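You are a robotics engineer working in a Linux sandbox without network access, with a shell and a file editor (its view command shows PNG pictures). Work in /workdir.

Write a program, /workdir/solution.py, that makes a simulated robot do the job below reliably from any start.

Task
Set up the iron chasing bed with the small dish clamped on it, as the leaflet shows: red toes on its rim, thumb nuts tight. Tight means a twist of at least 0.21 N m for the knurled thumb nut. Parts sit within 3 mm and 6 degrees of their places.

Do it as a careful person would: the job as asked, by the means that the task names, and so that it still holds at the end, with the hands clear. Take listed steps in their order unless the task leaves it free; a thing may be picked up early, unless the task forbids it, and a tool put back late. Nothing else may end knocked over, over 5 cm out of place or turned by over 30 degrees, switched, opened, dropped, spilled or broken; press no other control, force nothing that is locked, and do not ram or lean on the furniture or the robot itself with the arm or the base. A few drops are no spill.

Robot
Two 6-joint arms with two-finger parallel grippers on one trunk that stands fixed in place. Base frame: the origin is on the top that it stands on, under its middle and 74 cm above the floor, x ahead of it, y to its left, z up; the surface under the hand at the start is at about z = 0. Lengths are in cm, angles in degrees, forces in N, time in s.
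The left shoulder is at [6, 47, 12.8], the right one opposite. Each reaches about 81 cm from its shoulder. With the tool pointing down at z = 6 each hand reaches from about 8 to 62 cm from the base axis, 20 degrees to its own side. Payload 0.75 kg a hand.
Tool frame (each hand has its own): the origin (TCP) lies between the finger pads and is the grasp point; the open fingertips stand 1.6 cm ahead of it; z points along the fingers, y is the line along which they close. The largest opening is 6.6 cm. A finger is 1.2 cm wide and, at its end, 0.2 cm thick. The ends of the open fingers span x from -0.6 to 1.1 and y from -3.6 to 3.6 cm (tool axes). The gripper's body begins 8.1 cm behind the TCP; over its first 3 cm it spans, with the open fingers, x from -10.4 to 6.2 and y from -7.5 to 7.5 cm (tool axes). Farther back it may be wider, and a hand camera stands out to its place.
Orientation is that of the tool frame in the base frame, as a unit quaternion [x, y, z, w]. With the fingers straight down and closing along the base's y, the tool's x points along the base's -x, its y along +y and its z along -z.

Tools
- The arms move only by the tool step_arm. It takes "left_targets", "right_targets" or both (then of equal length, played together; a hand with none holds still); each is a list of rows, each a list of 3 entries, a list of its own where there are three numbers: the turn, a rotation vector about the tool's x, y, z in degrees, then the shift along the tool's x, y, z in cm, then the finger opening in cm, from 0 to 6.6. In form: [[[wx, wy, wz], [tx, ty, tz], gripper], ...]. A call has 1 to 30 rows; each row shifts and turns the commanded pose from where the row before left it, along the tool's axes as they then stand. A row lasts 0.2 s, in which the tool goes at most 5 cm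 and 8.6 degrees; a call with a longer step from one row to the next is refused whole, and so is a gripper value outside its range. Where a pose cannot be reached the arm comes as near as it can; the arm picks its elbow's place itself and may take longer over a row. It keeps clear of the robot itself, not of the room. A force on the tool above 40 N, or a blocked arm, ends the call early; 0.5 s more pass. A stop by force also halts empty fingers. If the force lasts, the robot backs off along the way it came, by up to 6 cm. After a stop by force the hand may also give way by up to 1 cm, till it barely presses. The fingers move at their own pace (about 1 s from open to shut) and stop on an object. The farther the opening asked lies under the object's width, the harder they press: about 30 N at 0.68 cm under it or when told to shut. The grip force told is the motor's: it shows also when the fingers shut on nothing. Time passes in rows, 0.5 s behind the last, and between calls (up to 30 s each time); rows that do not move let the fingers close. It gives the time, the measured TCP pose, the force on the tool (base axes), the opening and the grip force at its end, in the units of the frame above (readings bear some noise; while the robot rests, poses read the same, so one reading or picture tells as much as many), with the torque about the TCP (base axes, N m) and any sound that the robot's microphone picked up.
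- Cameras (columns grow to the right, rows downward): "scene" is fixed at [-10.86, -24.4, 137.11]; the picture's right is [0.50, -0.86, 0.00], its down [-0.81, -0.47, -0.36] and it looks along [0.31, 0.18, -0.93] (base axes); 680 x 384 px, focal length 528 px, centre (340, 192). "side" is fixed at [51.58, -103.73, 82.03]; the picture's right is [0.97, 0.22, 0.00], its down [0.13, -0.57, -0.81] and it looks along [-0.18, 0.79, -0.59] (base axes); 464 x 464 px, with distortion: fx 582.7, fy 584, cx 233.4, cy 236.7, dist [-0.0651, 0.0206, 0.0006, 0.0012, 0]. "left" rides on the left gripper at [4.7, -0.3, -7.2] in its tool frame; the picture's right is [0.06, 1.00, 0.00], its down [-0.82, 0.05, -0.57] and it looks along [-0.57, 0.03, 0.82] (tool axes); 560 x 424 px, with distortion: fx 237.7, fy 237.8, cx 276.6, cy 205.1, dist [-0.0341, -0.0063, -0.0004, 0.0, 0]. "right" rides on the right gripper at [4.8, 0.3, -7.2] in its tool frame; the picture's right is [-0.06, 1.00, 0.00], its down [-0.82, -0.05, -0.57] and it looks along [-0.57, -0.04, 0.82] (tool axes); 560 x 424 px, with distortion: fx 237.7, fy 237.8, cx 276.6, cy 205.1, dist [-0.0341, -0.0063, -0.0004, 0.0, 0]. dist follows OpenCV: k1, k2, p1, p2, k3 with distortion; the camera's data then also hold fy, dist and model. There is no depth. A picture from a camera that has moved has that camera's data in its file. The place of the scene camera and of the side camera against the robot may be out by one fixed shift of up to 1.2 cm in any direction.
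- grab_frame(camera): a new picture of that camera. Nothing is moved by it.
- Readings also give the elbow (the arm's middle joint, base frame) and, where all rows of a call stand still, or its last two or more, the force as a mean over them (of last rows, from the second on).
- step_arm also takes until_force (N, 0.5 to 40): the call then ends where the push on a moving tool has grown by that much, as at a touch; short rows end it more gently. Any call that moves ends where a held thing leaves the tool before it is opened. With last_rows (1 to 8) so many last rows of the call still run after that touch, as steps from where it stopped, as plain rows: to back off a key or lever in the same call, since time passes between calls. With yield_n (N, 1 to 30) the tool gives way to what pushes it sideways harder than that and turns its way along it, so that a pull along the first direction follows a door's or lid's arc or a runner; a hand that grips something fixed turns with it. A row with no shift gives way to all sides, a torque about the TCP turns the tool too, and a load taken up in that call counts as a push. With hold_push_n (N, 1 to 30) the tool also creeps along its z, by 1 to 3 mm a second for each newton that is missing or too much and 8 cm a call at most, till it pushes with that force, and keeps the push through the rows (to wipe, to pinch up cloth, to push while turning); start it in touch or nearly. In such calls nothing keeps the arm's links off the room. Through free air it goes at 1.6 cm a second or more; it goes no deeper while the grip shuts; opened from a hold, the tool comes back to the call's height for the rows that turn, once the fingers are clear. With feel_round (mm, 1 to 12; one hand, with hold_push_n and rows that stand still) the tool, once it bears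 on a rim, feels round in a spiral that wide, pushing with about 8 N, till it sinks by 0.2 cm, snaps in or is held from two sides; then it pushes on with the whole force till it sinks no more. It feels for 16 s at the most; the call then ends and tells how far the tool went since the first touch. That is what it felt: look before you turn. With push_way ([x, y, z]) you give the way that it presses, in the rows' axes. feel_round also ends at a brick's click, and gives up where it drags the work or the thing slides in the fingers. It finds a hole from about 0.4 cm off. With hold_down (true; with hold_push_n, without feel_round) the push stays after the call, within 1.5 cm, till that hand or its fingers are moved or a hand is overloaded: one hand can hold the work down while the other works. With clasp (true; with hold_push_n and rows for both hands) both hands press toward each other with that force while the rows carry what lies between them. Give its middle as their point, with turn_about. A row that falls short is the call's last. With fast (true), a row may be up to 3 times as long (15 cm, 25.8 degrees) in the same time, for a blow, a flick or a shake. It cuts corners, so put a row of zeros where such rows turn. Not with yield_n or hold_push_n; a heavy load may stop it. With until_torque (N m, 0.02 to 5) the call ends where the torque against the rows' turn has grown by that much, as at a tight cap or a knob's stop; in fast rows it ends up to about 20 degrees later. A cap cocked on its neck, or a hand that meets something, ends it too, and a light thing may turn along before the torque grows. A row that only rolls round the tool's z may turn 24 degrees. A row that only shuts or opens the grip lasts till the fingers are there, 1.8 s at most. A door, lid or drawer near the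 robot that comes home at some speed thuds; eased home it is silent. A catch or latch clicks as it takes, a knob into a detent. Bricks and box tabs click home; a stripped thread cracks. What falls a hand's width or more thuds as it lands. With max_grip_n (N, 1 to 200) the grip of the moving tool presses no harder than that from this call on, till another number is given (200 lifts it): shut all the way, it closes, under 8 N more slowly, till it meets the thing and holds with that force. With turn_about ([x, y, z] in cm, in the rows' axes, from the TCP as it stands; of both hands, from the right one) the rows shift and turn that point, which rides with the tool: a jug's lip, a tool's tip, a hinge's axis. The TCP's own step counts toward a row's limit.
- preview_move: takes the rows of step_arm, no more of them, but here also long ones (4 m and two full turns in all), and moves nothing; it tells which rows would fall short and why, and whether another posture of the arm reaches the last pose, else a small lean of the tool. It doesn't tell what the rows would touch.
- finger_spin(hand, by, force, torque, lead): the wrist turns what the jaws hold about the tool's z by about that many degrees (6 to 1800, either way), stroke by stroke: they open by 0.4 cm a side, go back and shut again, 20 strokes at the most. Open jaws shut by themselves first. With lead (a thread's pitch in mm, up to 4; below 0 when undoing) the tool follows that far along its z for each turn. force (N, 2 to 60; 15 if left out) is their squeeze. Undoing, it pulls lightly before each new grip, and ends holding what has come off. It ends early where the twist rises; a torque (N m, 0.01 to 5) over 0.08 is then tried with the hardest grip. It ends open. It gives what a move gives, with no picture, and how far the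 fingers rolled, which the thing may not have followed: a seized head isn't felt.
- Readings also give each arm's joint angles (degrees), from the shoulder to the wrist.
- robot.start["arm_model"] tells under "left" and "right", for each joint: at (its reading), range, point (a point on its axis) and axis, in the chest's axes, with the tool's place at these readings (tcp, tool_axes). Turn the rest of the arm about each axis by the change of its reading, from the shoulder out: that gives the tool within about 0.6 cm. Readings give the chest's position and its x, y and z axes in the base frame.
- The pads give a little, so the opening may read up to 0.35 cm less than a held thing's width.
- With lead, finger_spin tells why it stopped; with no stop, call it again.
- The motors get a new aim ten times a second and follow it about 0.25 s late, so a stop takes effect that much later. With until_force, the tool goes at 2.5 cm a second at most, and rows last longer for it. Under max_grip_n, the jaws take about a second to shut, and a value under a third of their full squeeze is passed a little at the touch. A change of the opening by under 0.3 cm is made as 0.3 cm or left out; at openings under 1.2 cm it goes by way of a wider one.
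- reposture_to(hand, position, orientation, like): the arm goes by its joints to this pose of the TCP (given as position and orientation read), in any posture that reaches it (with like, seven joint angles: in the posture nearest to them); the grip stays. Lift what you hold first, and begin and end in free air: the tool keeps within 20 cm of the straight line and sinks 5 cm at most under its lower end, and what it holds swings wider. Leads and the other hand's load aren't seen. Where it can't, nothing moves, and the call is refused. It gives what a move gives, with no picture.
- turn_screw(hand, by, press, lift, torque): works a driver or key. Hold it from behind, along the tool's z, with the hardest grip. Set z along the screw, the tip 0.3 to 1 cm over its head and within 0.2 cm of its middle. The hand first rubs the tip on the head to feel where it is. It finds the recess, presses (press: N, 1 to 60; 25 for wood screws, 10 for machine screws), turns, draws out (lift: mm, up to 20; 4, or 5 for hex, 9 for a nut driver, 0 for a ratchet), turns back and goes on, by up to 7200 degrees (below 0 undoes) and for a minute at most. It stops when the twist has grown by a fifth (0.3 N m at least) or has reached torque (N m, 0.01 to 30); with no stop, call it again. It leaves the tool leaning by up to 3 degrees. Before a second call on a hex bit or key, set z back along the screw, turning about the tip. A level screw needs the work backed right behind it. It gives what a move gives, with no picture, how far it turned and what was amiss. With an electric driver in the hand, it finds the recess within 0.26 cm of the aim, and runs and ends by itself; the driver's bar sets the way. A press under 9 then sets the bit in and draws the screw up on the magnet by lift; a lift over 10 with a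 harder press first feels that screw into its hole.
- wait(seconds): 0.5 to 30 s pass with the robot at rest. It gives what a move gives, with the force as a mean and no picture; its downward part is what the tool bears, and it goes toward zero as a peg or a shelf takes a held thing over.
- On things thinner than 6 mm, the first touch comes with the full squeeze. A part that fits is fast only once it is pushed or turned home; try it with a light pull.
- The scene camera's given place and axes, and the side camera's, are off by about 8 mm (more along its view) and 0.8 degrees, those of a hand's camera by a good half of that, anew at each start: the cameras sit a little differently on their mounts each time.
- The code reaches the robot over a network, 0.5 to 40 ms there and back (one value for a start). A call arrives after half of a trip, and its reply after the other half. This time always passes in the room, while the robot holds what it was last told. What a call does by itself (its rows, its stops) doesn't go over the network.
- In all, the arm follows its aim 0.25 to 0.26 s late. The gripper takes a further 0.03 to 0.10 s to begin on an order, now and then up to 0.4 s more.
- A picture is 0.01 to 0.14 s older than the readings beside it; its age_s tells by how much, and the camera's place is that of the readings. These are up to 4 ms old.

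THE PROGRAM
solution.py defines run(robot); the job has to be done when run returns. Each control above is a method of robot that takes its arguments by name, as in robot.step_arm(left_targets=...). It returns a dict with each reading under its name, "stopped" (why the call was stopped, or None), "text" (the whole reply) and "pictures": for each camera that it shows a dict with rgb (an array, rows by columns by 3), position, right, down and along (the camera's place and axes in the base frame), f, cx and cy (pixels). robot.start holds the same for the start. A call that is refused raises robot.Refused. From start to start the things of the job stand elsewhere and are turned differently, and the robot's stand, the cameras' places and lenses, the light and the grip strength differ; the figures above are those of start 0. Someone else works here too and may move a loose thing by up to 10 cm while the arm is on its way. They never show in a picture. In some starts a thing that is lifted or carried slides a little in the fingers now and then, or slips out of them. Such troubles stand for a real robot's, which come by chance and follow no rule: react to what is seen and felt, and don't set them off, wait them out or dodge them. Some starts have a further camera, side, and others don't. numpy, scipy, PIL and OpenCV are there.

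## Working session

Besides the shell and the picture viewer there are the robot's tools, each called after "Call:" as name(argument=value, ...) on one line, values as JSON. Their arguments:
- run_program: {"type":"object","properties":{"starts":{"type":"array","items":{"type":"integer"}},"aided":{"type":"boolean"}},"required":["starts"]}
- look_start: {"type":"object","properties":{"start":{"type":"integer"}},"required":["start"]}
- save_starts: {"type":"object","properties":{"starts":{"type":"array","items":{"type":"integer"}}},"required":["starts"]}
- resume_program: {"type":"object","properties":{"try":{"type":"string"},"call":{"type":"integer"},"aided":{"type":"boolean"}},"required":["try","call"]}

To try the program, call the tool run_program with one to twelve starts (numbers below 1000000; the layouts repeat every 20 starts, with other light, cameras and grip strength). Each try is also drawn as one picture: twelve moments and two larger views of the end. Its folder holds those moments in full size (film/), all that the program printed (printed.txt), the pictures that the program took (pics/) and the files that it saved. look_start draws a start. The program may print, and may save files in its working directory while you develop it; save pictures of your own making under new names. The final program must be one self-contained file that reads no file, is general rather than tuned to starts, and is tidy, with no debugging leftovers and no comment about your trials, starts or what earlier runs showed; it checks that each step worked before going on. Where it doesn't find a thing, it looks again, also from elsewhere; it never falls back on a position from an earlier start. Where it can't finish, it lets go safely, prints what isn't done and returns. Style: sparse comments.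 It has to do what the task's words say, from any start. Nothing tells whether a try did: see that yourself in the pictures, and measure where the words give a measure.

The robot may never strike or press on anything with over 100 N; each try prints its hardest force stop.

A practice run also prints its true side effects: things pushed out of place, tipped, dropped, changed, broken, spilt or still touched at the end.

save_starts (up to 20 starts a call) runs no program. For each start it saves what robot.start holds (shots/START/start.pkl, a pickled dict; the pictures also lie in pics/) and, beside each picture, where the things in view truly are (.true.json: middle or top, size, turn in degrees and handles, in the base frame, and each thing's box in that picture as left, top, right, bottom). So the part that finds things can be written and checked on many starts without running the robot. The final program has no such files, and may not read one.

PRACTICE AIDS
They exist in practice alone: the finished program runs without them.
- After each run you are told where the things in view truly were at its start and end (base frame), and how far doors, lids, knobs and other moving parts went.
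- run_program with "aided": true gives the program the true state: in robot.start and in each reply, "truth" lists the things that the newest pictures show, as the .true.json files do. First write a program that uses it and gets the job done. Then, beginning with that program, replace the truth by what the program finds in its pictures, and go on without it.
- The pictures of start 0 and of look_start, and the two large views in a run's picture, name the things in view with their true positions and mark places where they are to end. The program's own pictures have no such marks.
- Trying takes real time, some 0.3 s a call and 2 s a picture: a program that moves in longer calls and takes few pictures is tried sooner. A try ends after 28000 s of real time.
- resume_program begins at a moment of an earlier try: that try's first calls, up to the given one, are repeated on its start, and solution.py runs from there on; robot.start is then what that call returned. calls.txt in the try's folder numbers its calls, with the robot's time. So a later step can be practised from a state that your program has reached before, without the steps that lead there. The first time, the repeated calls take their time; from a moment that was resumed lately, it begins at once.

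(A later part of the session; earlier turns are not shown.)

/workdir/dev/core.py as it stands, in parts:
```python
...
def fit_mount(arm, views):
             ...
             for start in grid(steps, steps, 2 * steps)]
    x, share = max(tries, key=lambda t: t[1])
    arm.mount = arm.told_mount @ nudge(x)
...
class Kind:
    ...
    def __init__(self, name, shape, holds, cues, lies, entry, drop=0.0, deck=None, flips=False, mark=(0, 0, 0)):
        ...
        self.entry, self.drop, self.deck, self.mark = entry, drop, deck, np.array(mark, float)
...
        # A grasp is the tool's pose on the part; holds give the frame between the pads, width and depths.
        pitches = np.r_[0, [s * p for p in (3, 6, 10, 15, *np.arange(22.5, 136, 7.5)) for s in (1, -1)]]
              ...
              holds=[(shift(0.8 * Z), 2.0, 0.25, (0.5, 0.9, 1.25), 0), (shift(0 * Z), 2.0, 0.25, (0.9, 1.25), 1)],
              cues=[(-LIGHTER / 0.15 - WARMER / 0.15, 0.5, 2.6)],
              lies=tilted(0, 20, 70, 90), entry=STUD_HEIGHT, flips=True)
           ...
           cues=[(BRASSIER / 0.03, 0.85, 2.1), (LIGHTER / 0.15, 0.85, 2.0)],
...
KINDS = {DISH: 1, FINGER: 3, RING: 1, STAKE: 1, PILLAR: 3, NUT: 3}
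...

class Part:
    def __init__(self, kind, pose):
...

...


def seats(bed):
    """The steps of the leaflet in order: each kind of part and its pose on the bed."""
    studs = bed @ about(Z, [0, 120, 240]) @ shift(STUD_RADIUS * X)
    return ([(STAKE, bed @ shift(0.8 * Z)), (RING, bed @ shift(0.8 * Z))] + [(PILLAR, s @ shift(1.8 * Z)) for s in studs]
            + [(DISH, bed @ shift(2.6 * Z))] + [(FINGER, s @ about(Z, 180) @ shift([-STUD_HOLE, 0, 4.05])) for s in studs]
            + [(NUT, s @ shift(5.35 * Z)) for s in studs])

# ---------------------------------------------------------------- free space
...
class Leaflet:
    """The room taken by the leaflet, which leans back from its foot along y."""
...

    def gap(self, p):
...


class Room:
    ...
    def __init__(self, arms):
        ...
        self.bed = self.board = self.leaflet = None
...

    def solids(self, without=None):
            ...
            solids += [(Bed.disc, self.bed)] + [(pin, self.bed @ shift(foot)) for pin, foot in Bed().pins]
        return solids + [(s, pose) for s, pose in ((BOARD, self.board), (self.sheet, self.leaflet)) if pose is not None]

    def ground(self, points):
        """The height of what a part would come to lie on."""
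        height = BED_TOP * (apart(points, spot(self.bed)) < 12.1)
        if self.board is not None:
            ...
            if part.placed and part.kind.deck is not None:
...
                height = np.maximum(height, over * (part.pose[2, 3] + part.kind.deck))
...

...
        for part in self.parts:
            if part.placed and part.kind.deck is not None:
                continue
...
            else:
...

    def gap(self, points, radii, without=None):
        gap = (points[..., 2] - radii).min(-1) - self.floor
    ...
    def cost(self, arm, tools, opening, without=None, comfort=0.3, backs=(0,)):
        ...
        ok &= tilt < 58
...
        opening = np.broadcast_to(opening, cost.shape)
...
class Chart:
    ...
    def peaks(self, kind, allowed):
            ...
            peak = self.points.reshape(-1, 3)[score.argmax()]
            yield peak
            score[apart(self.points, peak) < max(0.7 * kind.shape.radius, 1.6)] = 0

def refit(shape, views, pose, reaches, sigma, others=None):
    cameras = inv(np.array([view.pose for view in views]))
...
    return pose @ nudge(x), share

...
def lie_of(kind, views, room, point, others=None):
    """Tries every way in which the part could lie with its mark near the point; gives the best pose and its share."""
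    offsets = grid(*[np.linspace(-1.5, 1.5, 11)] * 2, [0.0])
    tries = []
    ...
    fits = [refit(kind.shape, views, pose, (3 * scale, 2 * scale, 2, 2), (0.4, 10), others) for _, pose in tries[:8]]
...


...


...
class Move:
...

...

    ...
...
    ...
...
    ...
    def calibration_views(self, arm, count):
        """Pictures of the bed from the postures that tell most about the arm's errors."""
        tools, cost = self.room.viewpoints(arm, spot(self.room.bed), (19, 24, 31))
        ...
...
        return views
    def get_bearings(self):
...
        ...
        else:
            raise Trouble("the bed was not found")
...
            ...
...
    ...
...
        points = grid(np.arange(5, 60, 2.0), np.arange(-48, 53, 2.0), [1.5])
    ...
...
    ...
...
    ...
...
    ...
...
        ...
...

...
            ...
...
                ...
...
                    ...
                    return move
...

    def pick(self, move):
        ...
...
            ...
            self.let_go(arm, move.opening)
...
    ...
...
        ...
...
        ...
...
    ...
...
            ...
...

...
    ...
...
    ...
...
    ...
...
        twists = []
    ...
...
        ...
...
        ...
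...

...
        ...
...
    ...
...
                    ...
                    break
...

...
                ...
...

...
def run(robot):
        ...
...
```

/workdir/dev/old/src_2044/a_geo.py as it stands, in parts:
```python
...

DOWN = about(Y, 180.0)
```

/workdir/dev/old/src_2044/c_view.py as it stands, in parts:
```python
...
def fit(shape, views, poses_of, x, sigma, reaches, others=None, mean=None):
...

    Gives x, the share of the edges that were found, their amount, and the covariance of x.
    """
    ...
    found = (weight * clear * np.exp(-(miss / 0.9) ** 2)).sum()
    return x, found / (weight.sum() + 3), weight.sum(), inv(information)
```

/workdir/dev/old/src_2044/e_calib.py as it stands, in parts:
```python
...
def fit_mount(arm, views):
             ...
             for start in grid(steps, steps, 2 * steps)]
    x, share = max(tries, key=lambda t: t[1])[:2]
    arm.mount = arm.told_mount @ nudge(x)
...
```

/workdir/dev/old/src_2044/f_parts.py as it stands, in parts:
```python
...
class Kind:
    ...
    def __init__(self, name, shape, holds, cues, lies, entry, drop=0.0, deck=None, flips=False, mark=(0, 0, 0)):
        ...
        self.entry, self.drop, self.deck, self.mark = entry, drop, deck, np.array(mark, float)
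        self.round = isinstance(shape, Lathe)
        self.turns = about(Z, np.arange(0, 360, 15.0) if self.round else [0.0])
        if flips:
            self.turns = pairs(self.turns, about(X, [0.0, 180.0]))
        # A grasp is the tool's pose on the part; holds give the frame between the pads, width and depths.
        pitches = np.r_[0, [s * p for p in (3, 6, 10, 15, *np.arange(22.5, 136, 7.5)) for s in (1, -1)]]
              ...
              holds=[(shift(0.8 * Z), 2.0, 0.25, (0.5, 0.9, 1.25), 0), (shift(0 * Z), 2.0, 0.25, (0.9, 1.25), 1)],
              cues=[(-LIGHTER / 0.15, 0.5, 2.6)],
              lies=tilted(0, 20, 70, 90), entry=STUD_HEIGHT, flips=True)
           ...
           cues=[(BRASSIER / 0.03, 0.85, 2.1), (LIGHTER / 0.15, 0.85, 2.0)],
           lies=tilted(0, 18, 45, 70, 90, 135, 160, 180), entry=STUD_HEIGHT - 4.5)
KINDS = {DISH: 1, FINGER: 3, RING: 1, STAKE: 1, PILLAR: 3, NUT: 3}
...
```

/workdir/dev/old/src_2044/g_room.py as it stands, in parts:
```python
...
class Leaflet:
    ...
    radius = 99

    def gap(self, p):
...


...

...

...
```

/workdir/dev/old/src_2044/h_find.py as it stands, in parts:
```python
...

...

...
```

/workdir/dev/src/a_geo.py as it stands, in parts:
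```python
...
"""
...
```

```bash
cd /workdir; cp -r dev/src dev/old/src_$(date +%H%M); python3 - <<'E'
p='/workdir/dev/src/f_parts.py'; s=open(p).read()
s=s.replace("cues=[(-LIGHTER / 0.15, 0.5, 2.6)]","cues=[(-LIGHTER / 0.15 - WARMER / 0.15, 0.5, 2.6)]")
s=s.replace("lies=tilted(0, 18, 45, 70, 90, 135, 160, 180), entry=STUD_HEIGHT - 4.5)","lies=tilted(0, 18, 45, 70, 90, 135, 160, 180), entry=STUD_HEIGHT - 4.5, drop=0.65)")
s=s.replace('''        self.round = isinstance(shape, Lathe)
        self.turns = about(Z, np.arange(0, 360, 15.0) if self.round else [0.0])
        if flips:
            self.turns = pairs(self.turns, about(X, [0.0, 180.0]))
''','''        self.round, self.flips = isinstance(shape, Lathe), flips
        # The share of its edges that a fit has to find, and the turns that leave it looking the same.
        self.sure = 0.28 if shape.radius > 4 else 0.37
        self.spins = YAWS if self.round else YAWS[:1]
        self.turns = pairs(self.spins, about(X, [0.0, 180.0][:1 + flips]))
''')
a=s.index("class Part:")
s=s[:a]+'''class Part:
    def __init__(self, kind, pose):
        self.kind, self.shape, self.placed = kind, kind.shape, False
        self.put(pose)

    def put(self, pose):
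        """Takes over a measured pose: the right way up if both ways are alike, and level if nearly so."""
        if self.kind.flips and pose[2, 2] < 0:
            pose = pose @ about(X, 180.0)
        tilt = angle(pose[:3, 2], Z)
        level = abs(np.radians(tilt - 180 * (tilt > 90))) * max(self.shape.radius, 1.4) < 0.13
        if level or self.kind.round:
            pose = shift(spot(pose)) @ about(Z, heading(pose[:3, 2 * self.kind.round])) @ about(Y, 180.0 * (tilt > 90) if level else tilt)
        self.pose = pose


def seats(bed):
    """The steps of the leaflet in order: each kind of part and its pose on the bed."""
    studs = bed @ about(Z, [0, 120, 240]) @ shift(STUD_RADIUS * X)
    return ([(STAKE, bed @ shift(0.8 * Z)), (RING, bed @ shift(0.8 * Z))] + [(PILLAR, s @ shift(1.8 * Z)) for s in studs]
            + [(DISH, bed @ shift(2.6 * Z))] + [(FINGER, s @ about(Z, 180) @ shift([-STUD_HOLE, 0, 4.05])) for s in studs]
            + [(NUT, s @ shift(5.35 * Z)) for s in studs])
'''
open(p,'w').write(s)

p='/workdir/dev/src/a_geo.py'; s=open(p).read()
s=s.replace("DOWN = about(Y, 180.0)","DOWN, YAWS = about(Y, 180.0), about(Z, np.arange(0, 360, 15.0))")
s=s.replace("def unit(v):","def apart(a, b):\n    return length((a - b)[..., :2])\n\n\ndef unit(v):")
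s=s.replace("import copy\n","import copy\nfrom itertools import islice\n")
open(p,'w').write(s)

p='/workdir/dev/src/h_find.py'; s=open(p).read()
s=s.replace("yield peak, score.max()","yield peak")
s=s.replace("score[length((self.points - peak)[..., :2]) < max","score[apart(self.points, peak) < max")
s=s.replace("np.linspace(-1.2, 1.2, 9)","np.linspace(-1.5, 1.5, 11)")
s=s.replace('''    x, share, amount, _ = fit(shape, views, lambda x: cameras @ (pose @ nudge(x))[:, None], np.zeros(6),
                              np.repeat(sigma, 3), reaches, others)
    return pose @ nudge(x), share, amount''','''    x, share = fit(shape, views, lambda x: cameras @ (pose @ nudge(x))[:, None], np.zeros(6), np.repeat(sigma, 3), reaches, others)
    return pose @ nudge(x), share''')
s=s.replace('''    pose, share, _ = max(fits, key=lambda f: f[1])
    return pose, share
''','''    return max(fits, key=lambda f: f[1])


def in_hand(view, part, held):
    """The held part's pose in the tool frame, which may have slid or swung between the pads, and its share."""
    sigma = np.array([0.3, 0.06, 0.3, 8 if part.kind is DISH else 2, 10, 2])
    starts = grid([0, -0.4, 0.4], [0], [0, -0.4, 0.4], [0, -6, 6] if part.kind is DISH else [0], [0, -14, 14], [0])
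    fits = [fit(part.shape, [view], lambda x: (inv(view.arm.mount) @ nudge(x) @ held)[:, None], start, sigma / 2,
                (6, 4, 2, 2), mean=start * 0.8) for start in starts]
    x, share = max(fits, key=lambda f: f[1] - 0.015 * length(f[0] / sigma))
    return nudge(x) @ held, share
''')
open(p,'w').write(s)

p='/workdir/dev/src/c_view.py'; s=open(p).read()
s=s.replace("Gives x, the share of the edges that were found, their amount, and the covariance of x.","Gives x and the share of the edges that were found.")
s=s.replace("return x, found / (weight.sum() + 3), weight.sum(), inv(information)","return x, found / (weight.sum() + 3)")
open(p,'w').write(s)
p='/workdir/dev/src/e_calib.py'; s=open(p).read()
s=s.replace("key=lambda t: t[1])[:2]","key=lambda t: t[1])")
open(p,'w').write(s+"\n" if not s.endswith("\n") else s)

p='/workdir/dev/src/d_arm.py'; s=open(p).read()
s=s.rstrip()+'''

    def roll(self, by, step=24, rest=0, **options):
        """Turns the tool about its axis and tells whether it was stopped."""
        n = int(abs(by) / step) + 1
        rows = [[[0, 0, by / n], [0, 0, 0], self.grip]] * n + [[[0, 0, 0], [0, 0, 0], self.grip]] * rest
        self.read(self.robot.step_arm(**{self.side + "_targets": rows}, **options))
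        self.aim = self.aim @ about(Z, by)
        if self.reply["stopped"]:
            self.forget_aim()
        return bool(self.reply["stopped"])

    def back_off(self, way, distance):
        """Moves as much of the distance as the arm can reach."""
        for share in (1, 0.6, 0.35):
            pose = shift(way * distance * share) @ self.tool()
            if self.solve(pose)[1]:
                return self.slide(pose, 1.0, free=False)
'''
open(p,'w').write(s)

p='/workdir/dev/src/g_room.py'; s=open(p).read()
s=s.replace('''    radius = 99

    def gap(self, p):
        return np.maximum(np.maximum(0.45 * p[..., 2] - 0.89 * p[..., 0], abs(p[..., 1]) - 27), p[..., 2] - 27)
''','''    radius, half_width = 99, 30

    def gap(self, p):
        return np.maximum(np.maximum(0.45 * p[..., 2] - 0.89 * p[..., 0], abs(p[..., 1]) - self.half_width), p[..., 2] - 27)
''')
s=s.replace("        self.parts, self.floor = [], TALLEST\n","        self.parts, self.floor, self.sheet = [], TALLEST, Leaflet()\n")
s=s.replace("(Leaflet(), self.leaflet)","(self.sheet, self.leaflet)")
s=s.replace("(length((points - spot(self.bed))[..., :2]) < 12.1)","(apart(points, spot(self.bed)) < 12.1)")
s=s.replace("over = length((points - spot(part.pose))[..., :2]) < part.shape.radius","over = apart(points, spot(part.pose)) < part.shape.radius")
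s=s.replace('''    def gap(self, points, radii, without=None):''','''    def vacant(self, points):
        """Whether a part that is not yet known could lie at each point."""
        beyond, low = apply(inv(self.leaflet), points), points * [1, 1, 0] + Z
        vacant = (beyond[..., 0] < -0.5) | (abs(beyond[..., 1]) > 21.5 + beyond[..., 0])
        vacant &= (abs(points[..., 0] - 33) < 31) & (abs(points[..., 1]) < 54)
        for shape, pose in self.fixed:
            vacant &= shape.gap(apply(inv(pose), low)) > 0.7
        for part in self.parts:
            if part.placed and part.kind.deck is not None:
                continue
            if part.kind.round:
                vacant &= apart(points, spot(part.pose)) > part.shape.radius + 0.8
            else:
                vacant &= part.shape.gap(apply(inv(part.pose), points * [1, 1, 0] + part.pose[2, 3] * Z)) > 0.7
        return vacant

    def gap(self, points, radii, without=None):''')
s=s.replace('''        cost = np.where(ok, (tilt / 22) ** 2 + (np.maximum(26 - q[:, 2], 0) / 10) ** 2 + (np.maximum(35 - q[:, 4], 0) / 10) ** 2
                        + (q[:, 3] / 70) ** 2 + (q[:, 5] / 150) ** 2, np.inf)''','''        strains = [tilt / 22, (26 - q[:, 2]) / 10, (35 - q[:, 4]) / 10, (q[:, 4] - 102) / 6, abs(q[:, 3]) / 70, abs(q[:, 5]) / 150]
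        cost = np.where(ok, (np.maximum(strains, 0) ** 2).sum(0), np.inf)''')
open(p,'w').write(s)
E
cat > dev/src/i_plan.py <<'E'


# ---------------------------------------------------------------- planning

class Move:
    """One pick and place. pick and grasp are the tool's pose on the part as it lies and as it is to lie."""

    def __init__(self, cost, arm, part, pick, opening, index, goal, final):
        self.cost, self.arm, self.part, self.pick, self.opening = cost, arm, part, pick, float(opening)
        self.grasp, self.width, self.goal, self.final = part.kind.grasps[index], part.kind.widths[index], goal, final
        self.origin, self.held = part.pose, self.width


def free_places(room, arms, part):
    """A few level spots, clear of everything and handy for the arms, with their costs."""
    r = max(part.shape.radius, 1.8)
    spots = grid(np.arange(9, 46, 1.5), np.arange(-30, 38, 1.5), [0.0])
    spots[:, 2] = room.ground(spots)
    level = np.ptp(room.ground(spots[:, None] + (r + 1.5) * radial(np.arange(0, 360, 30))), axis=1) == 0
    things = room.fixed + [(Bed.disc, room.bed)] + [(p.shape, p.pose) for p in room.parts if p is not part]
    gap = np.min([apart(spots, spot(pose)) - shape.radius for shape, pose in things]
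                 + [room.sheet.gap(apply(inv(room.leaflet), spots))], 0) - r
    cost = (np.maximum(6 - gap, 0) / 2) ** 2 + apart(spots, spot(part.pose)) / 30
    for arm in arms:
        cost += (np.maximum(abs(apart(spots, arm.shoulder) - 42) - 11, 0) / 3.5) ** 2
    cost[(gap < 1.2) | ~level] = np.inf
    places = []
    while len(places) < 4 and cost.min() < np.inf:
        places.append((spots[cost.argmin()], cost.min()))
        cost[apart(spots, places[-1][0]) < 5] = np.inf
    return places


def plan(room, arms, arm, part, seat):
    """The cheapest move by which this arm takes the part to its seat, or else a stage nearer to it."""
    kind = part.kind
    picks = pairs(part.pose @ kind.turns, kind.grasps)
    openings = [np.minimum(np.tile(kind.widths, len(kind.turns)) + margin, WIDE) for margin in (1.6, 0.7)]
    askew = ((picks[:, 2, 1] - np.tile(kind.grasps[:, 2, 1], len(kind.turns))) / 0.3) ** 2
    cost = np.array([room.cost(arm, picks, opening, part, backs=(0, 3.5)) + askew + 2 * i
                     for i, opening in enumerate(openings)]).reshape(-1, len(kind.grasps))
    best, pick_cost = cost.argmin(0), cost.min(0) + kind.costs
    pitch = angle(kind.grasps[:, :3, 2], -Z)

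    def costs_at(hand, goals, rows, rise=0.0):
        tools = pairs(goals, kind.grasps[rows])
        total = room.cost(hand, tools, np.tile(np.minimum(kind.widths[rows] + 0.8, WIDE), len(goals)), part, backs=(0, 3))
        total[~hand.solve(shift(rise * Z) @ tools)[1]] = np.inf
        return total.reshape(len(goals), -1)

    def towards(goals, usable, extra, rise=0.0):
        rows = np.flatnonzero(usable & (pick_cost < np.inf))
        if len(rows):
            total = costs_at(arm, goals, rows, rise) + pick_cost[rows] + np.reshape(extra, (-1, 1))
            i, j = np.unravel_index(total.argmin(), total.shape)
            k = best[rows[j]] * len(kind.grasps) + rows[j]
            moves.append(Move(total[i, j], arm, part, inv(part.pose) @ picks[k % len(picks)], np.ravel(openings)[k],
                              rows[j], goals[i], rise > 0))

    moves, goals, rise = [], shift(kind.drop * Z) @ seat @ kind.spins, kind.entry - kind.drop + 1.2
    steep = pitch < (11 if kind is NUT else 31)
    towards(goals, steep, 0, rise)
    if not moves or moves[0].cost > 6:
        last = min(arms, key=lambda hand: costs_at(hand, goals, np.flatnonzero(steep), rise).min())
        for place, extra in free_places(room, {arm, last}, part):
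            upright = shift(place - Z * kind.shape.bottom) @ YAWS
            onward = costs_at(last, upright, np.flatnonzero(pitch < 16)).min(1)
            towards(upright, pitch < 53, 8 + extra + (onward.min() if kind.round else onward))
            if part.pose[2, 2] < -0.5 and kind.round:
                on_edge = pairs(shift(place + Z * kind.shape.radius) @ YAWS @ about(Y, 90), about(Z, [0, 180]))
                onward = np.min([costs_at(hand, on_edge, np.flatnonzero(abs(pitch - 45) < 8)).min(1) for hand in arms], 0)
                towards(on_edge, pitch > 120, 16 + extra + onward.reshape(-1, 2).min(1).repeat(2))
    return min((move for move in moves if move.cost < np.inf), key=lambda move: move.cost, default=None)
E
cat > dev/src/j_scout.py <<'E'


# ---------------------------------------------------------------- looking round

class Scout:
    """Moves the arms about, calibrates them and keeps track of what lies where."""

    def __init__(self, robot):
        self.left, self.right = self.arms = [Arm(robot, "left"), Arm(robot, "right")]
        self.room, self.busy = Room(self.arms), self.left

    def travel(self, arm, goal):
        self.park(self.left if arm is self.right else self.right)
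        self.busy = arm
        arm.follow(self.room.way(arm, goal), 2.5 if arm.load else 3.5)

    def park(self, arm):
        rest = shift(arm.shoulder * [1, 0.88, 0] + [31, 0, 24]) @ DOWN
        if length(spot(arm.tool()) - spot(rest)) > 8:
            arm.follow(self.room.way(arm, rest))

    def arm_near(self, point):
        return self.left if point[1] > -3 else self.right

    def look_from(self, arm, tools):
        """A list with the picture from the first of these tool poses that the arm gets to."""
        arm.grip = WIDE
        for tool in tools[:3]:
            try:
                self.travel(arm, tool)
                return [arm.look()]
            except Trouble as trouble:
                print(trouble)
        return []

    def close_views(self, arm, target, distance, count=2):
        """Pictures of the target from different sides."""
        tools, cost = self.room.viewpoints(arm, target, [distance, distance + 3])
        rays, views = spot(tools @ arm.mount) - target, []
        cost = 0.5 * cost + (angle(rays, Z) / 30) ** 2 + length(rays) / 6
        for _ in range(count * (len(tools) > 0)):
            views += self.look_from(arm, tools[np.argsort(cost + abs(arm.solve(tools)[0] - arm.q).max(1) / 60)])
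            cost += (np.maximum(42 - angle(rays, spot(arm.tool() @ arm.mount) - target), 0) / 10) ** 2
        return views

    def calibration_views(self, arm, count):
        """Pictures of the bed from the postures that tell most about the arm's errors."""
        tools, cost = self.room.viewpoints(arm, spot(self.room.bed), (19, 24, 31))
        keep = (spot(tools)[:, 2] > 14) & (angle(spot(tools @ arm.mount) - spot(self.room.bed), Z) < 42)
        tools, cost = tools[keep], cost[keep]
        q = arm.solve(tools)[0]
        moved = inv(tools)[:, None] @ arm.tool(q[:, None], arm.errors + np.diag(arm.SPREAD) * 0.01)
        slopes = np.concatenate([spot(moved) / 0.05, turn_of(moved) / 0.12], -1) / 0.01
        gains, known, chosen = slopes @ np.swapaxes(slopes, 1, 2), np.eye(len(arm.SPREAD)), []
        for _ in range(min(count, len(tools))):
            chosen.append(np.argmax(np.linalg.slogdet(known + gains)[1] - 0.12 * cost))
            known = known + gains[chosen[-1]]
            cost[chosen[-1]] += 99
        views = []
        while chosen:
            nearest = min(chosen, key=lambda i: abs(q[i] - arm.q).max())
            chosen.remove(nearest)
            views += self.look_from(arm, tools[[nearest]])
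        if len(views) < 4:
            raise Trouble(f"the {arm.side} camera cannot get round the bed")
        return views

    def get_bearings(self):
        """Finds the bed and calibrates both arms on it; gives the pictures taken."""
        room, taken = self.room, []
        for target in np.array([[32, 6, 2], [28, -8, 2], [30, 22, 2], [44, 6, 2], [20, 6, 2]], float):
            found = [find_bed(view, target, 22) for view in self.close_views(self.left, target, 33, 1)]
            if found and found[0][1] > 0.22:
                break
        else:
            raise Trouble("the bed was not found")
        room.bed = shift(found[0][0])
        room.leaflet = shift(spot(room.bed) * [1, 1, 0] + 13 * X)
        for arm, count in ((self.left, 10), (self.right, 9)):
            for attempt in range(3):
                views = self.calibration_views(arm, count + 2 * attempt)
                jaws = fit_mount(arm, views)
                for view in views:
                    view.update()
                bed, share = calibrate(arm, views, room.bed, arm is self.right)
                if jaws > 0.6 and share > 0.4:
                    break
                if share < 0.3:
                    arm.errors = 0 * arm.errors
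            if share < 0.3:
                raise Trouble(f"the {arm.side} arm could not be calibrated")
            room.bed, room.leaflet = bed, shift(spot(bed) * [1, 1, 0] + 15 * X)
            taken += views
        room.bed = square_up(self.left, self.right, room.bed)
        for view in taken:
            view.update()
        return taken

    def survey(self, views, middle, radius):
        """Adds pictures until every spot within the radius at which a part could lie has been seen well twice."""
        points = grid(np.arange(5, 60, 2.0), np.arange(-48, 53, 2.0), [1.5])
        reach = np.min([apart(points, arm.shoulder) for arm in self.arms], 0)
        points = points[(reach < 64) & (apart(points, middle) < radius) & self.room.vacant(points)]
        points[:, 2] += self.room.ground(points)
        need = np.maximum(np.full(len(points), 1.7) - sum(view.cover(points) for view in views), 0)
        near = np.exp(-(length(points[:, None] - points) / 6) ** 2)
        for arm in sorted(self.arms, key=lambda a: a is not self.busy):
            mine = np.array([self.arm_near(p) is arm for p in points], bool)
            while (urgency := near @ need * mine * (need > 0.5)).max(initial=0) > 3:
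                target = urgency.argmax()
                tools, cost = self.room.viewpoints(arm, points[target], (22, 28))
                tools, cost = tools[cost.argsort()[:300]], np.sort(cost)[:300]
                cameras = tools @ arm.mount
                for view in views:
                    cost += np.maximum(12 - length(spot(cameras) - spot(view.pose)), 0)
                gain = np.minimum(arm.view.cover(points, cameras), need).sum(1) / (1 + cost / 15)
                for view in self.look_from(arm, tools[np.argsort(-gain)]):
                    views.append(view)
                    need -= view.cover(points)
                need = np.maximum(need - 0.6 * (near[target] > 0.7), 0)

    def find_surroundings(self, views):
        room = self.room
        chart, middle = Chart(views, room, 0.7), spot(room.bed) * [1, 1, 0]
        board, contrast = chart.border(BOARD.rims[BOARD.rims[:, 2] > 0], shift(middle), (8, 14, 7))
        if contrast > 0.04:
            room.board = board
        leaflet, contrast = chart.border(line(-21 * Y, 21 * Y, -X), shift(middle + 22 * X), (9, 17, 9))
        if contrast > 0.1:
            room.leaflet, room.sheet.half_width = leaflet, 21.6

    def missing(self, kind):
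        return KINDS[kind] - sum(part.kind is kind for part in self.room.parts)

    def examine(self, arm, kind, point):
        """Looks closely for a part whose mark is near the point; gives its pose or None."""
        views = self.close_views(arm, point, 15 + 1.5 * kind.shape.radius * (kind.shape.radius > 4))
        if len(views) > 1:
            others = [(p.shape, p.pose) for p in self.room.parts if p.placed and p.kind is not kind]
            pose, share = lie_of(kind, views, self.room, point, others)
            if share > kind.sure:
                return pose

    def take_stock(self, middle=Z, radius=200, views=()):
        """Finds the loose parts afresh, all over the table or around a point."""
        room, views = self.room, list(views)
        room.parts = [p for p in room.parts if p.placed or apart(spot(p.pose), middle) > radius - 6]
        room.floor = TALLEST
        self.survey(views, middle, radius)
        if room.board is None:
            self.find_surroundings(views)
        chart = Chart(views, room, 1.3)
        for kind in KINDS:
            found = []
            allowed = room.vacant(chart.points) & (apart(chart.points, middle) < radius + 5)
            for peak in islice(chart.peaks(kind, allowed), (self.missing(kind) + 4) * (self.missing(kind) > 0)):
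                seen = best_views(views, peak, 4)
                if seen:
                    pose, share = lie_of(kind, seen, room, peak)
                    found.append((share * (1 if len(seen) > 1 else 0.6), pose))
            for share, pose in sorted(found, key=lambda f: -f[0]):
                if self.missing(kind) and share > kind.sure - 0.12 and self.is_new(pose):
                    if share < kind.sure + 0.1:
                        pose = self.examine(self.arm_near(spot(pose)), kind, apply(pose, kind.mark[None])[0])
                    if pose is not None and self.is_new(pose):
                        room.parts.append(Part(kind, pose))
        room.floor = 0

    def is_new(self, pose):
        return all(length(spot(pose) - spot(part.pose)) > 1.6 for part in self.room.parts)

    def search(self, middle):
        """Looks for whatever is missing, first around the point and then everywhere."""
        for radius in (17, 200):
            if any(self.missing(kind) for kind in KINDS):
                self.take_stock(middle, radius)
E
rm dev/src/j_job.py; cat > dev/src/k_job.py <<'E'


# ---------------------------------------------------------------- the job

class Job(Scout):
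    # Where a part that does not go on is tried next: sideways, and turned about its stud.
    PROBES = [(np.zeros(3), 0)] * 2 + [(r * radial(a), t) for r, a, t in zip(
        [0.15] * 5 + [0.3] * 7, np.arange(12) * 144, [3, -3, 0, 6, -6, 0] * 2)]

    def __init__(self, robot):
        super().__init__(robot)
        self.move = None

    def lose(self, part, why):
        if part in self.room.parts:
            self.room.parts.remove(part)
        self.lost_at = spot(part.pose)
        return Trouble(f"the {part.kind.name} {why}")

    def choose(self, kind, seat):
        """Picks a loose part of this kind, looks at it closely and plans its next move."""
        room = self.room
        loose = [p for p in room.parts if p.kind is kind and not p.placed]
        if not loose:
            self.lost_at = spot(seat)
            raise Trouble(f"no {kind.name} was found")
        for part in sorted(loose, key=lambda p: apart(spot(p.pose), spot(seat))):
            moves = [plan(room, self.arms, arm, part, seat) for arm in self.arms]
            arms = [move.arm for move in sorted(filter(None, moves), key=lambda move: move.cost)]
            for arm in arms or [self.arm_near(spot(part.pose))]:
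                pose = self.examine(arm, kind, apply(part.pose, kind.mark[None])[0])
                if pose is None:
                    raise self.lose(part, "is no longer where it was")
                part.put(pose)
                move = plan(room, self.arms, arm, part, seat)
                if move:
                    return move
        raise self.lose(part, "cannot be gripped where it lies")

    def pick(self, move):
        arm, part = move.arm, move.part
        arm.grip = move.opening
        self.travel(arm, part.pose @ move.pick @ shift(-3.5 * Z))
        pose, share = refit(part.shape, [arm.look()], part.pose, (7, 4, 2, 2), (0.2, 1), self.neighbours(part))
        if share < part.kind.sure:
            raise self.lose(part, "has moved")
        part.pose = move.origin = pose
        grasp = pose @ move.pick
        arm.slide(grasp @ shift(-0.8 * Z), 1.2)
        arm.settle(grasp @ shift(-0.8 * Z), 0.12, 0.3, 3)
        arm.slide(grasp, 0.6, free=False)
        arm.settle(grasp, 0.12, 0.15, 2)
        miss = spot(inv(arm.tool()) @ grasp)
        arm.set_grip(0)
        if not -0.45 < arm.opening - move.width < 0.4:
            self.let_go(arm, move.opening)
            raise self.lose(part, "was not gripped")
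        arm.load, move.held, self.move = (part, shift(miss * [1, 0, 1]) @ inv(move.grasp)), arm.opening, move
        on_pin = min(apart(spot(part.pose), spot(seat)) for kind, seat in seats(self.room.bed) if kind is part.kind) < 1
        arm.back_off(Z, max(2.5, (part.kind.entry + 0.8) * on_pin))

    def neighbours(self, part):
        return [(p.shape, p.pose) for p in self.room.parts if p is not part and apart(spot(p.pose), spot(part.pose)) < 14]

    def let_go(self, arm, opening):
        arm.set_grip(min(opening, WIDE))
        arm.load = self.move = None
        arm.back_off(-arm.tool()[:3, 2], 4)

    def holds(self, move):
        return move.arm.opening > min(move.held - 0.25, 0.8 * move.held)

    def aim(self, move):
        """Looks at the held part and gives the tool pose that brings it to its goal."""
        arm, part, goal = move.arm, move.part, move.goal
        view = arm.look()
        held, share = in_hand(view, part, arm.load[1])
        if not self.holds(move) or share < 0.25:
            raise Trouble(f"the {part.kind.name} has slipped")
        arm.load, part.pose = (part, held), arm.tool() @ held
        if move.final:
            goal = shift(self.bed_drift([view], goal, part)) @ goal
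        tools = goal @ part.kind.spins @ inv(held)
        cost = self.room.cost(arm, tools, arm.opening + 0.4, part) + length(turn_of(inv(arm.tool()) @ tools)) / 4
        if cost.min() > 20:
            raise Trouble(f"the {part.kind.name} sits askew in the fingers")
        return tools[cost.argmin()]

    def bed_drift(self, views, seat, part):
        """How far the seat lies from its reckoned place, by the bed's edges in these views."""
        others = [(p.shape, p.pose) for p in self.room.parts if p.placed or p is part]
        bed, share = refit(Bed(), views, self.room.bed, (4, 3, 2, 2), (0.1, 0.2), others)
        return (spot(bed @ inv(self.room.bed) @ seat) - spot(seat)) * (share > 0.25)

    def set_down(self, move):
        arm = move.arm
        self.travel(arm, shift(2 * Z) @ move.goal @ inv(arm.load[1]))
        self.release_at(move, self.aim(move))

    def release_at(self, move, tool):
        arm = move.arm
        arm.slide(shift(0.6 * Z) @ tool, 0.8)
        arm.settle(shift(0.6 * Z) @ tool, 0.3, 0.2, 2)
        arm.slide(shift(-0.25 * Z) @ tool, 0.3, free=False)
        move.part.put(arm.tool() @ arm.load[1])
        self.let_go(arm, move.width + 1.2)

    def thread_on(self, move):
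        """Lowers the held part onto its seat, and probes around where it catches on the way."""
        arm, kind = move.arm, move.part.kind
        entry = height = kind.entry - kind.drop
        self.travel(arm, shift((entry + 1.2) * Z) @ move.goal @ inv(arm.load[1]))
        stud = shift(apply(move.goal, STUD_HOLE * X[None])[0])
        for sideways, turn in self.PROBES:
            tool = shift(sideways) @ stud @ about(Z, turn * (not kind.round)) @ inv(stud) @ self.aim(move)
            above = shift((height + 0.3) * Z) @ tool
            if length(turn_of(inv(arm.tool()) @ above)) > 4:
                arm.slide(shift(0.6 * Z) @ above)
            arm.slide(above, 0.6)
            arm.settle(above, 0.05, 0.15)
            for depth in [*np.arange(height - 0.9, 0.2, -1.2), -0.33]:
                arm.slide(shift(depth * Z) @ tool, 0.3, free=False)
                height = min((spot(arm.tool()) - spot(tool))[2], entry)
                if height > depth + 0.62:
                    break
            else:
                return
            arm.slide(shift((height + 0.5) * Z) @ tool, 0.5, free=False)
        raise Trouble(f"the {kind.name} does not go onto its seat")

    def misplacement(self, views, part, seat):
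        """How far the part lies from its seat in these views: the shift, the turn, and the fit's share."""
        pose, share = refit(part.shape, views, part.pose, (7, 4, 2, 2), (0.3, 3), self.neighbours(part))
        turn = angle(pose[:3, 2], Z) if part.kind.round else length(turn_of(inv(seat) @ pose))
        return spot(pose) - spot(seat) - self.bed_drift(views, seat, part), turn, share

    def is_seated(self, arm, part, seat):
        """Checks the part from where the hand is and, if that leaves doubt, from two more sides."""
        for closer in (False, True):
            views = self.close_views(arm, spot(seat), 15 + part.shape.radius) if closer else [arm.look()]
            off, turn, share = self.misplacement(views or [arm.view], part, seat)
            if share > part.kind.sure - 0.05 * closer and length(off) < 0.28 and turn < 5.5:
                return True
        return False

    def centre_dish(self, arm, dish, seat, tool):
        """Takes the dish by its rim again, where the tool let go of it, and shifts it until it is centred."""
        for attempt in range(6):
            views = self.close_views(arm, spot(seat), 22, 3)
            off, turn, share = self.misplacement(views or [arm.view], dish, seat)
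            if share < DISH.sure or turn > 4 or length(off) > 1:
                return False
            if length(off[:2]) < 0.12 + 0.02 * attempt:
                return True
            arm.grip, off[2] = 2.0, 0
            self.travel(arm, tool @ shift(-3 * Z))
            arm.slide(tool @ shift(-0.8 * Z))
            arm.settle(tool, 0.08, 0.12, 4)
            along = tool[:3, 0] * ((spot(arm.tool()) - spot(tool)) @ tool[:3, 0])
            arm.set_grip(0)
            arm.settle(shift(along - off) @ tool, 0.04, 0.3, 6)
            tool = arm.tool()
            self.let_go(arm, 1.8)
        return False

    def twist(self, arm):
        """Winds the wrist up in small steps and tells whether the nut withstands the full twist."""
        twists = []
        for _ in range(16):
            arm.roll(1.4, rest=3)
            twists.append(-np.dot(arm.reply[arm.side + "_moment"], arm.tool()[:3, 2]))
            if min(twists[-2:]) > 0.33:
                return True
        return np.median(twists[-5:]) > 0.26

    def tighten(self, nut, seat):
        """Runs the nut down its stud, stroke by stroke, and twists it tight."""
        room, options = self.room, []
        for arm in self.arms:
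            for lean, span in ((0, 140), (0, 100), (2, 120), (4, 80), (6, 60), (9, 45), (12, 35)):
                hold = about(Z, heading(spot(seat) - arm.shoulder)) @ about(Y, -lean) @ DOWN @ shift(-1.45 * Z)
                tools = shift(spot(seat)) @ hold @ about(Z, np.linspace(-span, span, 15))
                cost = room.cost(arm, tools, 3.8, nut, comfort=0.1, backs=(0, 2.5)).max()
                options.append((cost + 0.5 * lean + 280 / span + (arm is not self.busy), arm, hold, span))
        cost, arm, hold, span = min(options, key=lambda option: option[0])
        if cost == np.inf:
            raise Trouble("neither hand can turn a thumb nut")
        arm.grip = 3.8
        self.travel(arm, shift(spot(seat)) @ hold @ shift(-2.5 * Z))
        pose, share = refit(nut.shape, [arm.look()], nut.pose, (7, 4, 2, 2), (0.2, 1), self.neighbours(nut))
        tool = shift(spot(seat) + (spot(pose) - spot(seat)) * [1, 1, 0] * (share > NUT.sure)) @ hold
        arm.slide(tool, 0.6)
        for _ in range(int(2200 / span)):
            arm.roll(-span - arm.q[5] - arm.errors[5])
            arm.settle(shift(spot(tool) - spot(arm.tool())) @ arm.tool(), 0.15, 0.15, 3)
            arm.set_grip(0)
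            if abs(arm.opening - 2.6) > 0.4:
                break
            if arm.roll(2 * span, 12, 2, until_torque=0.2) and self.twist(arm):
                return self.let_go(arm, 3.8)
            arm.set_grip(3.8)
        self.let_go(arm, 3.8)
        raise Trouble("a thumb nut does not draw tight")

    def seat(self, move, seat):
        arm, part = move.arm, move.part
        self.thread_on(move)
        tool, loose_seat = arm.tool(), shift(NUT.drop * Z * (part.kind is NUT)) @ seat
        part.pose = loose_seat
        self.let_go(arm, move.width + 1.0)
        if not (self.centre_dish(arm, part, seat, tool) if part.kind is DISH else self.is_seated(arm, part, loose_seat)):
            raise self.lose(part, "does not sit right")
        part.placed = True

    def recover(self):
        """After a trouble: puts back what is still held, and finds again what is lost."""
        move, arm = self.move, self.busy
        if move:
            arm.set_grip(0)
            move.part.pose = arm.tool() @ arm.load[1]
            if self.holds(move):
                if move.final and apart(spot(move.part.pose), spot(move.goal)) < 1:
                    arm.back_off(Z, max(move.goal[2, 3] + move.part.kind.entry + 1 - move.part.pose[2, 3], 0.5))
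                tool = move.origin @ move.pick
                hull = apply(tool @ arm.load[1], move.part.shape.hull)
                tool = shift(Z * max((self.room.ground(hull) - hull[:, 2]).max(), 0)) @ tool
                self.travel(arm, shift(2 * Z) @ tool)
                return self.release_at(move, tool)
            self.lose(move.part, "fell")
            arm.load = self.move = None
        arm.back_off(Z, 2)
        self.search(self.lost_at)

    def install(self, kind, seat):
        """Brings one part to its seat, by way of the table where it has to be turned or handed over."""
        troubles = 0
        for _ in range(20):
            try:
                if troubles:
                    self.recover()
                move = self.choose(kind, seat)
                self.pick(move)
                if move.final:
                    self.seat(move, seat)
                    return move.part
                self.set_down(move)
            except Trouble as trouble:
                print(trouble)
                troubles += 1
                if troubles > 8:
                    break
        raise Trouble(f"a {kind.name} could not be put in place")

    def assemble(self):
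        self.take_stock(views=self.get_bearings())
        self.lost_at = spot(self.room.bed)
        for kind, seat in seats(self.room.bed):
            part = self.install(kind, seat)
            if kind is NUT:
                self.tighten(part, seat)
                part.pose = seat
                if not self.is_seated(self.busy, part, seat):
                    print("a thumb nut has stopped short of its clamp finger")

    def withdraw(self):
        if self.move:
            self.recover()
        for arm in sorted(self.arms, key=lambda a: a is not self.busy):
            arm.grip = max(arm.opening, arm.grip)
            self.park(arm)


def run(robot):
    job = Job(robot)
    for step in (job.assemble, job.withdraw):
        try:
            step()
        except (Trouble, robot.Refused) as trouble:
            print(f"Not finished: {trouble}")
E
dev/mk.sh; python3 -c "
import sys; sys.path.insert(0,'dev'); import core"; wc -l dev/core.py
```

```text
1486 dev/core.py
```

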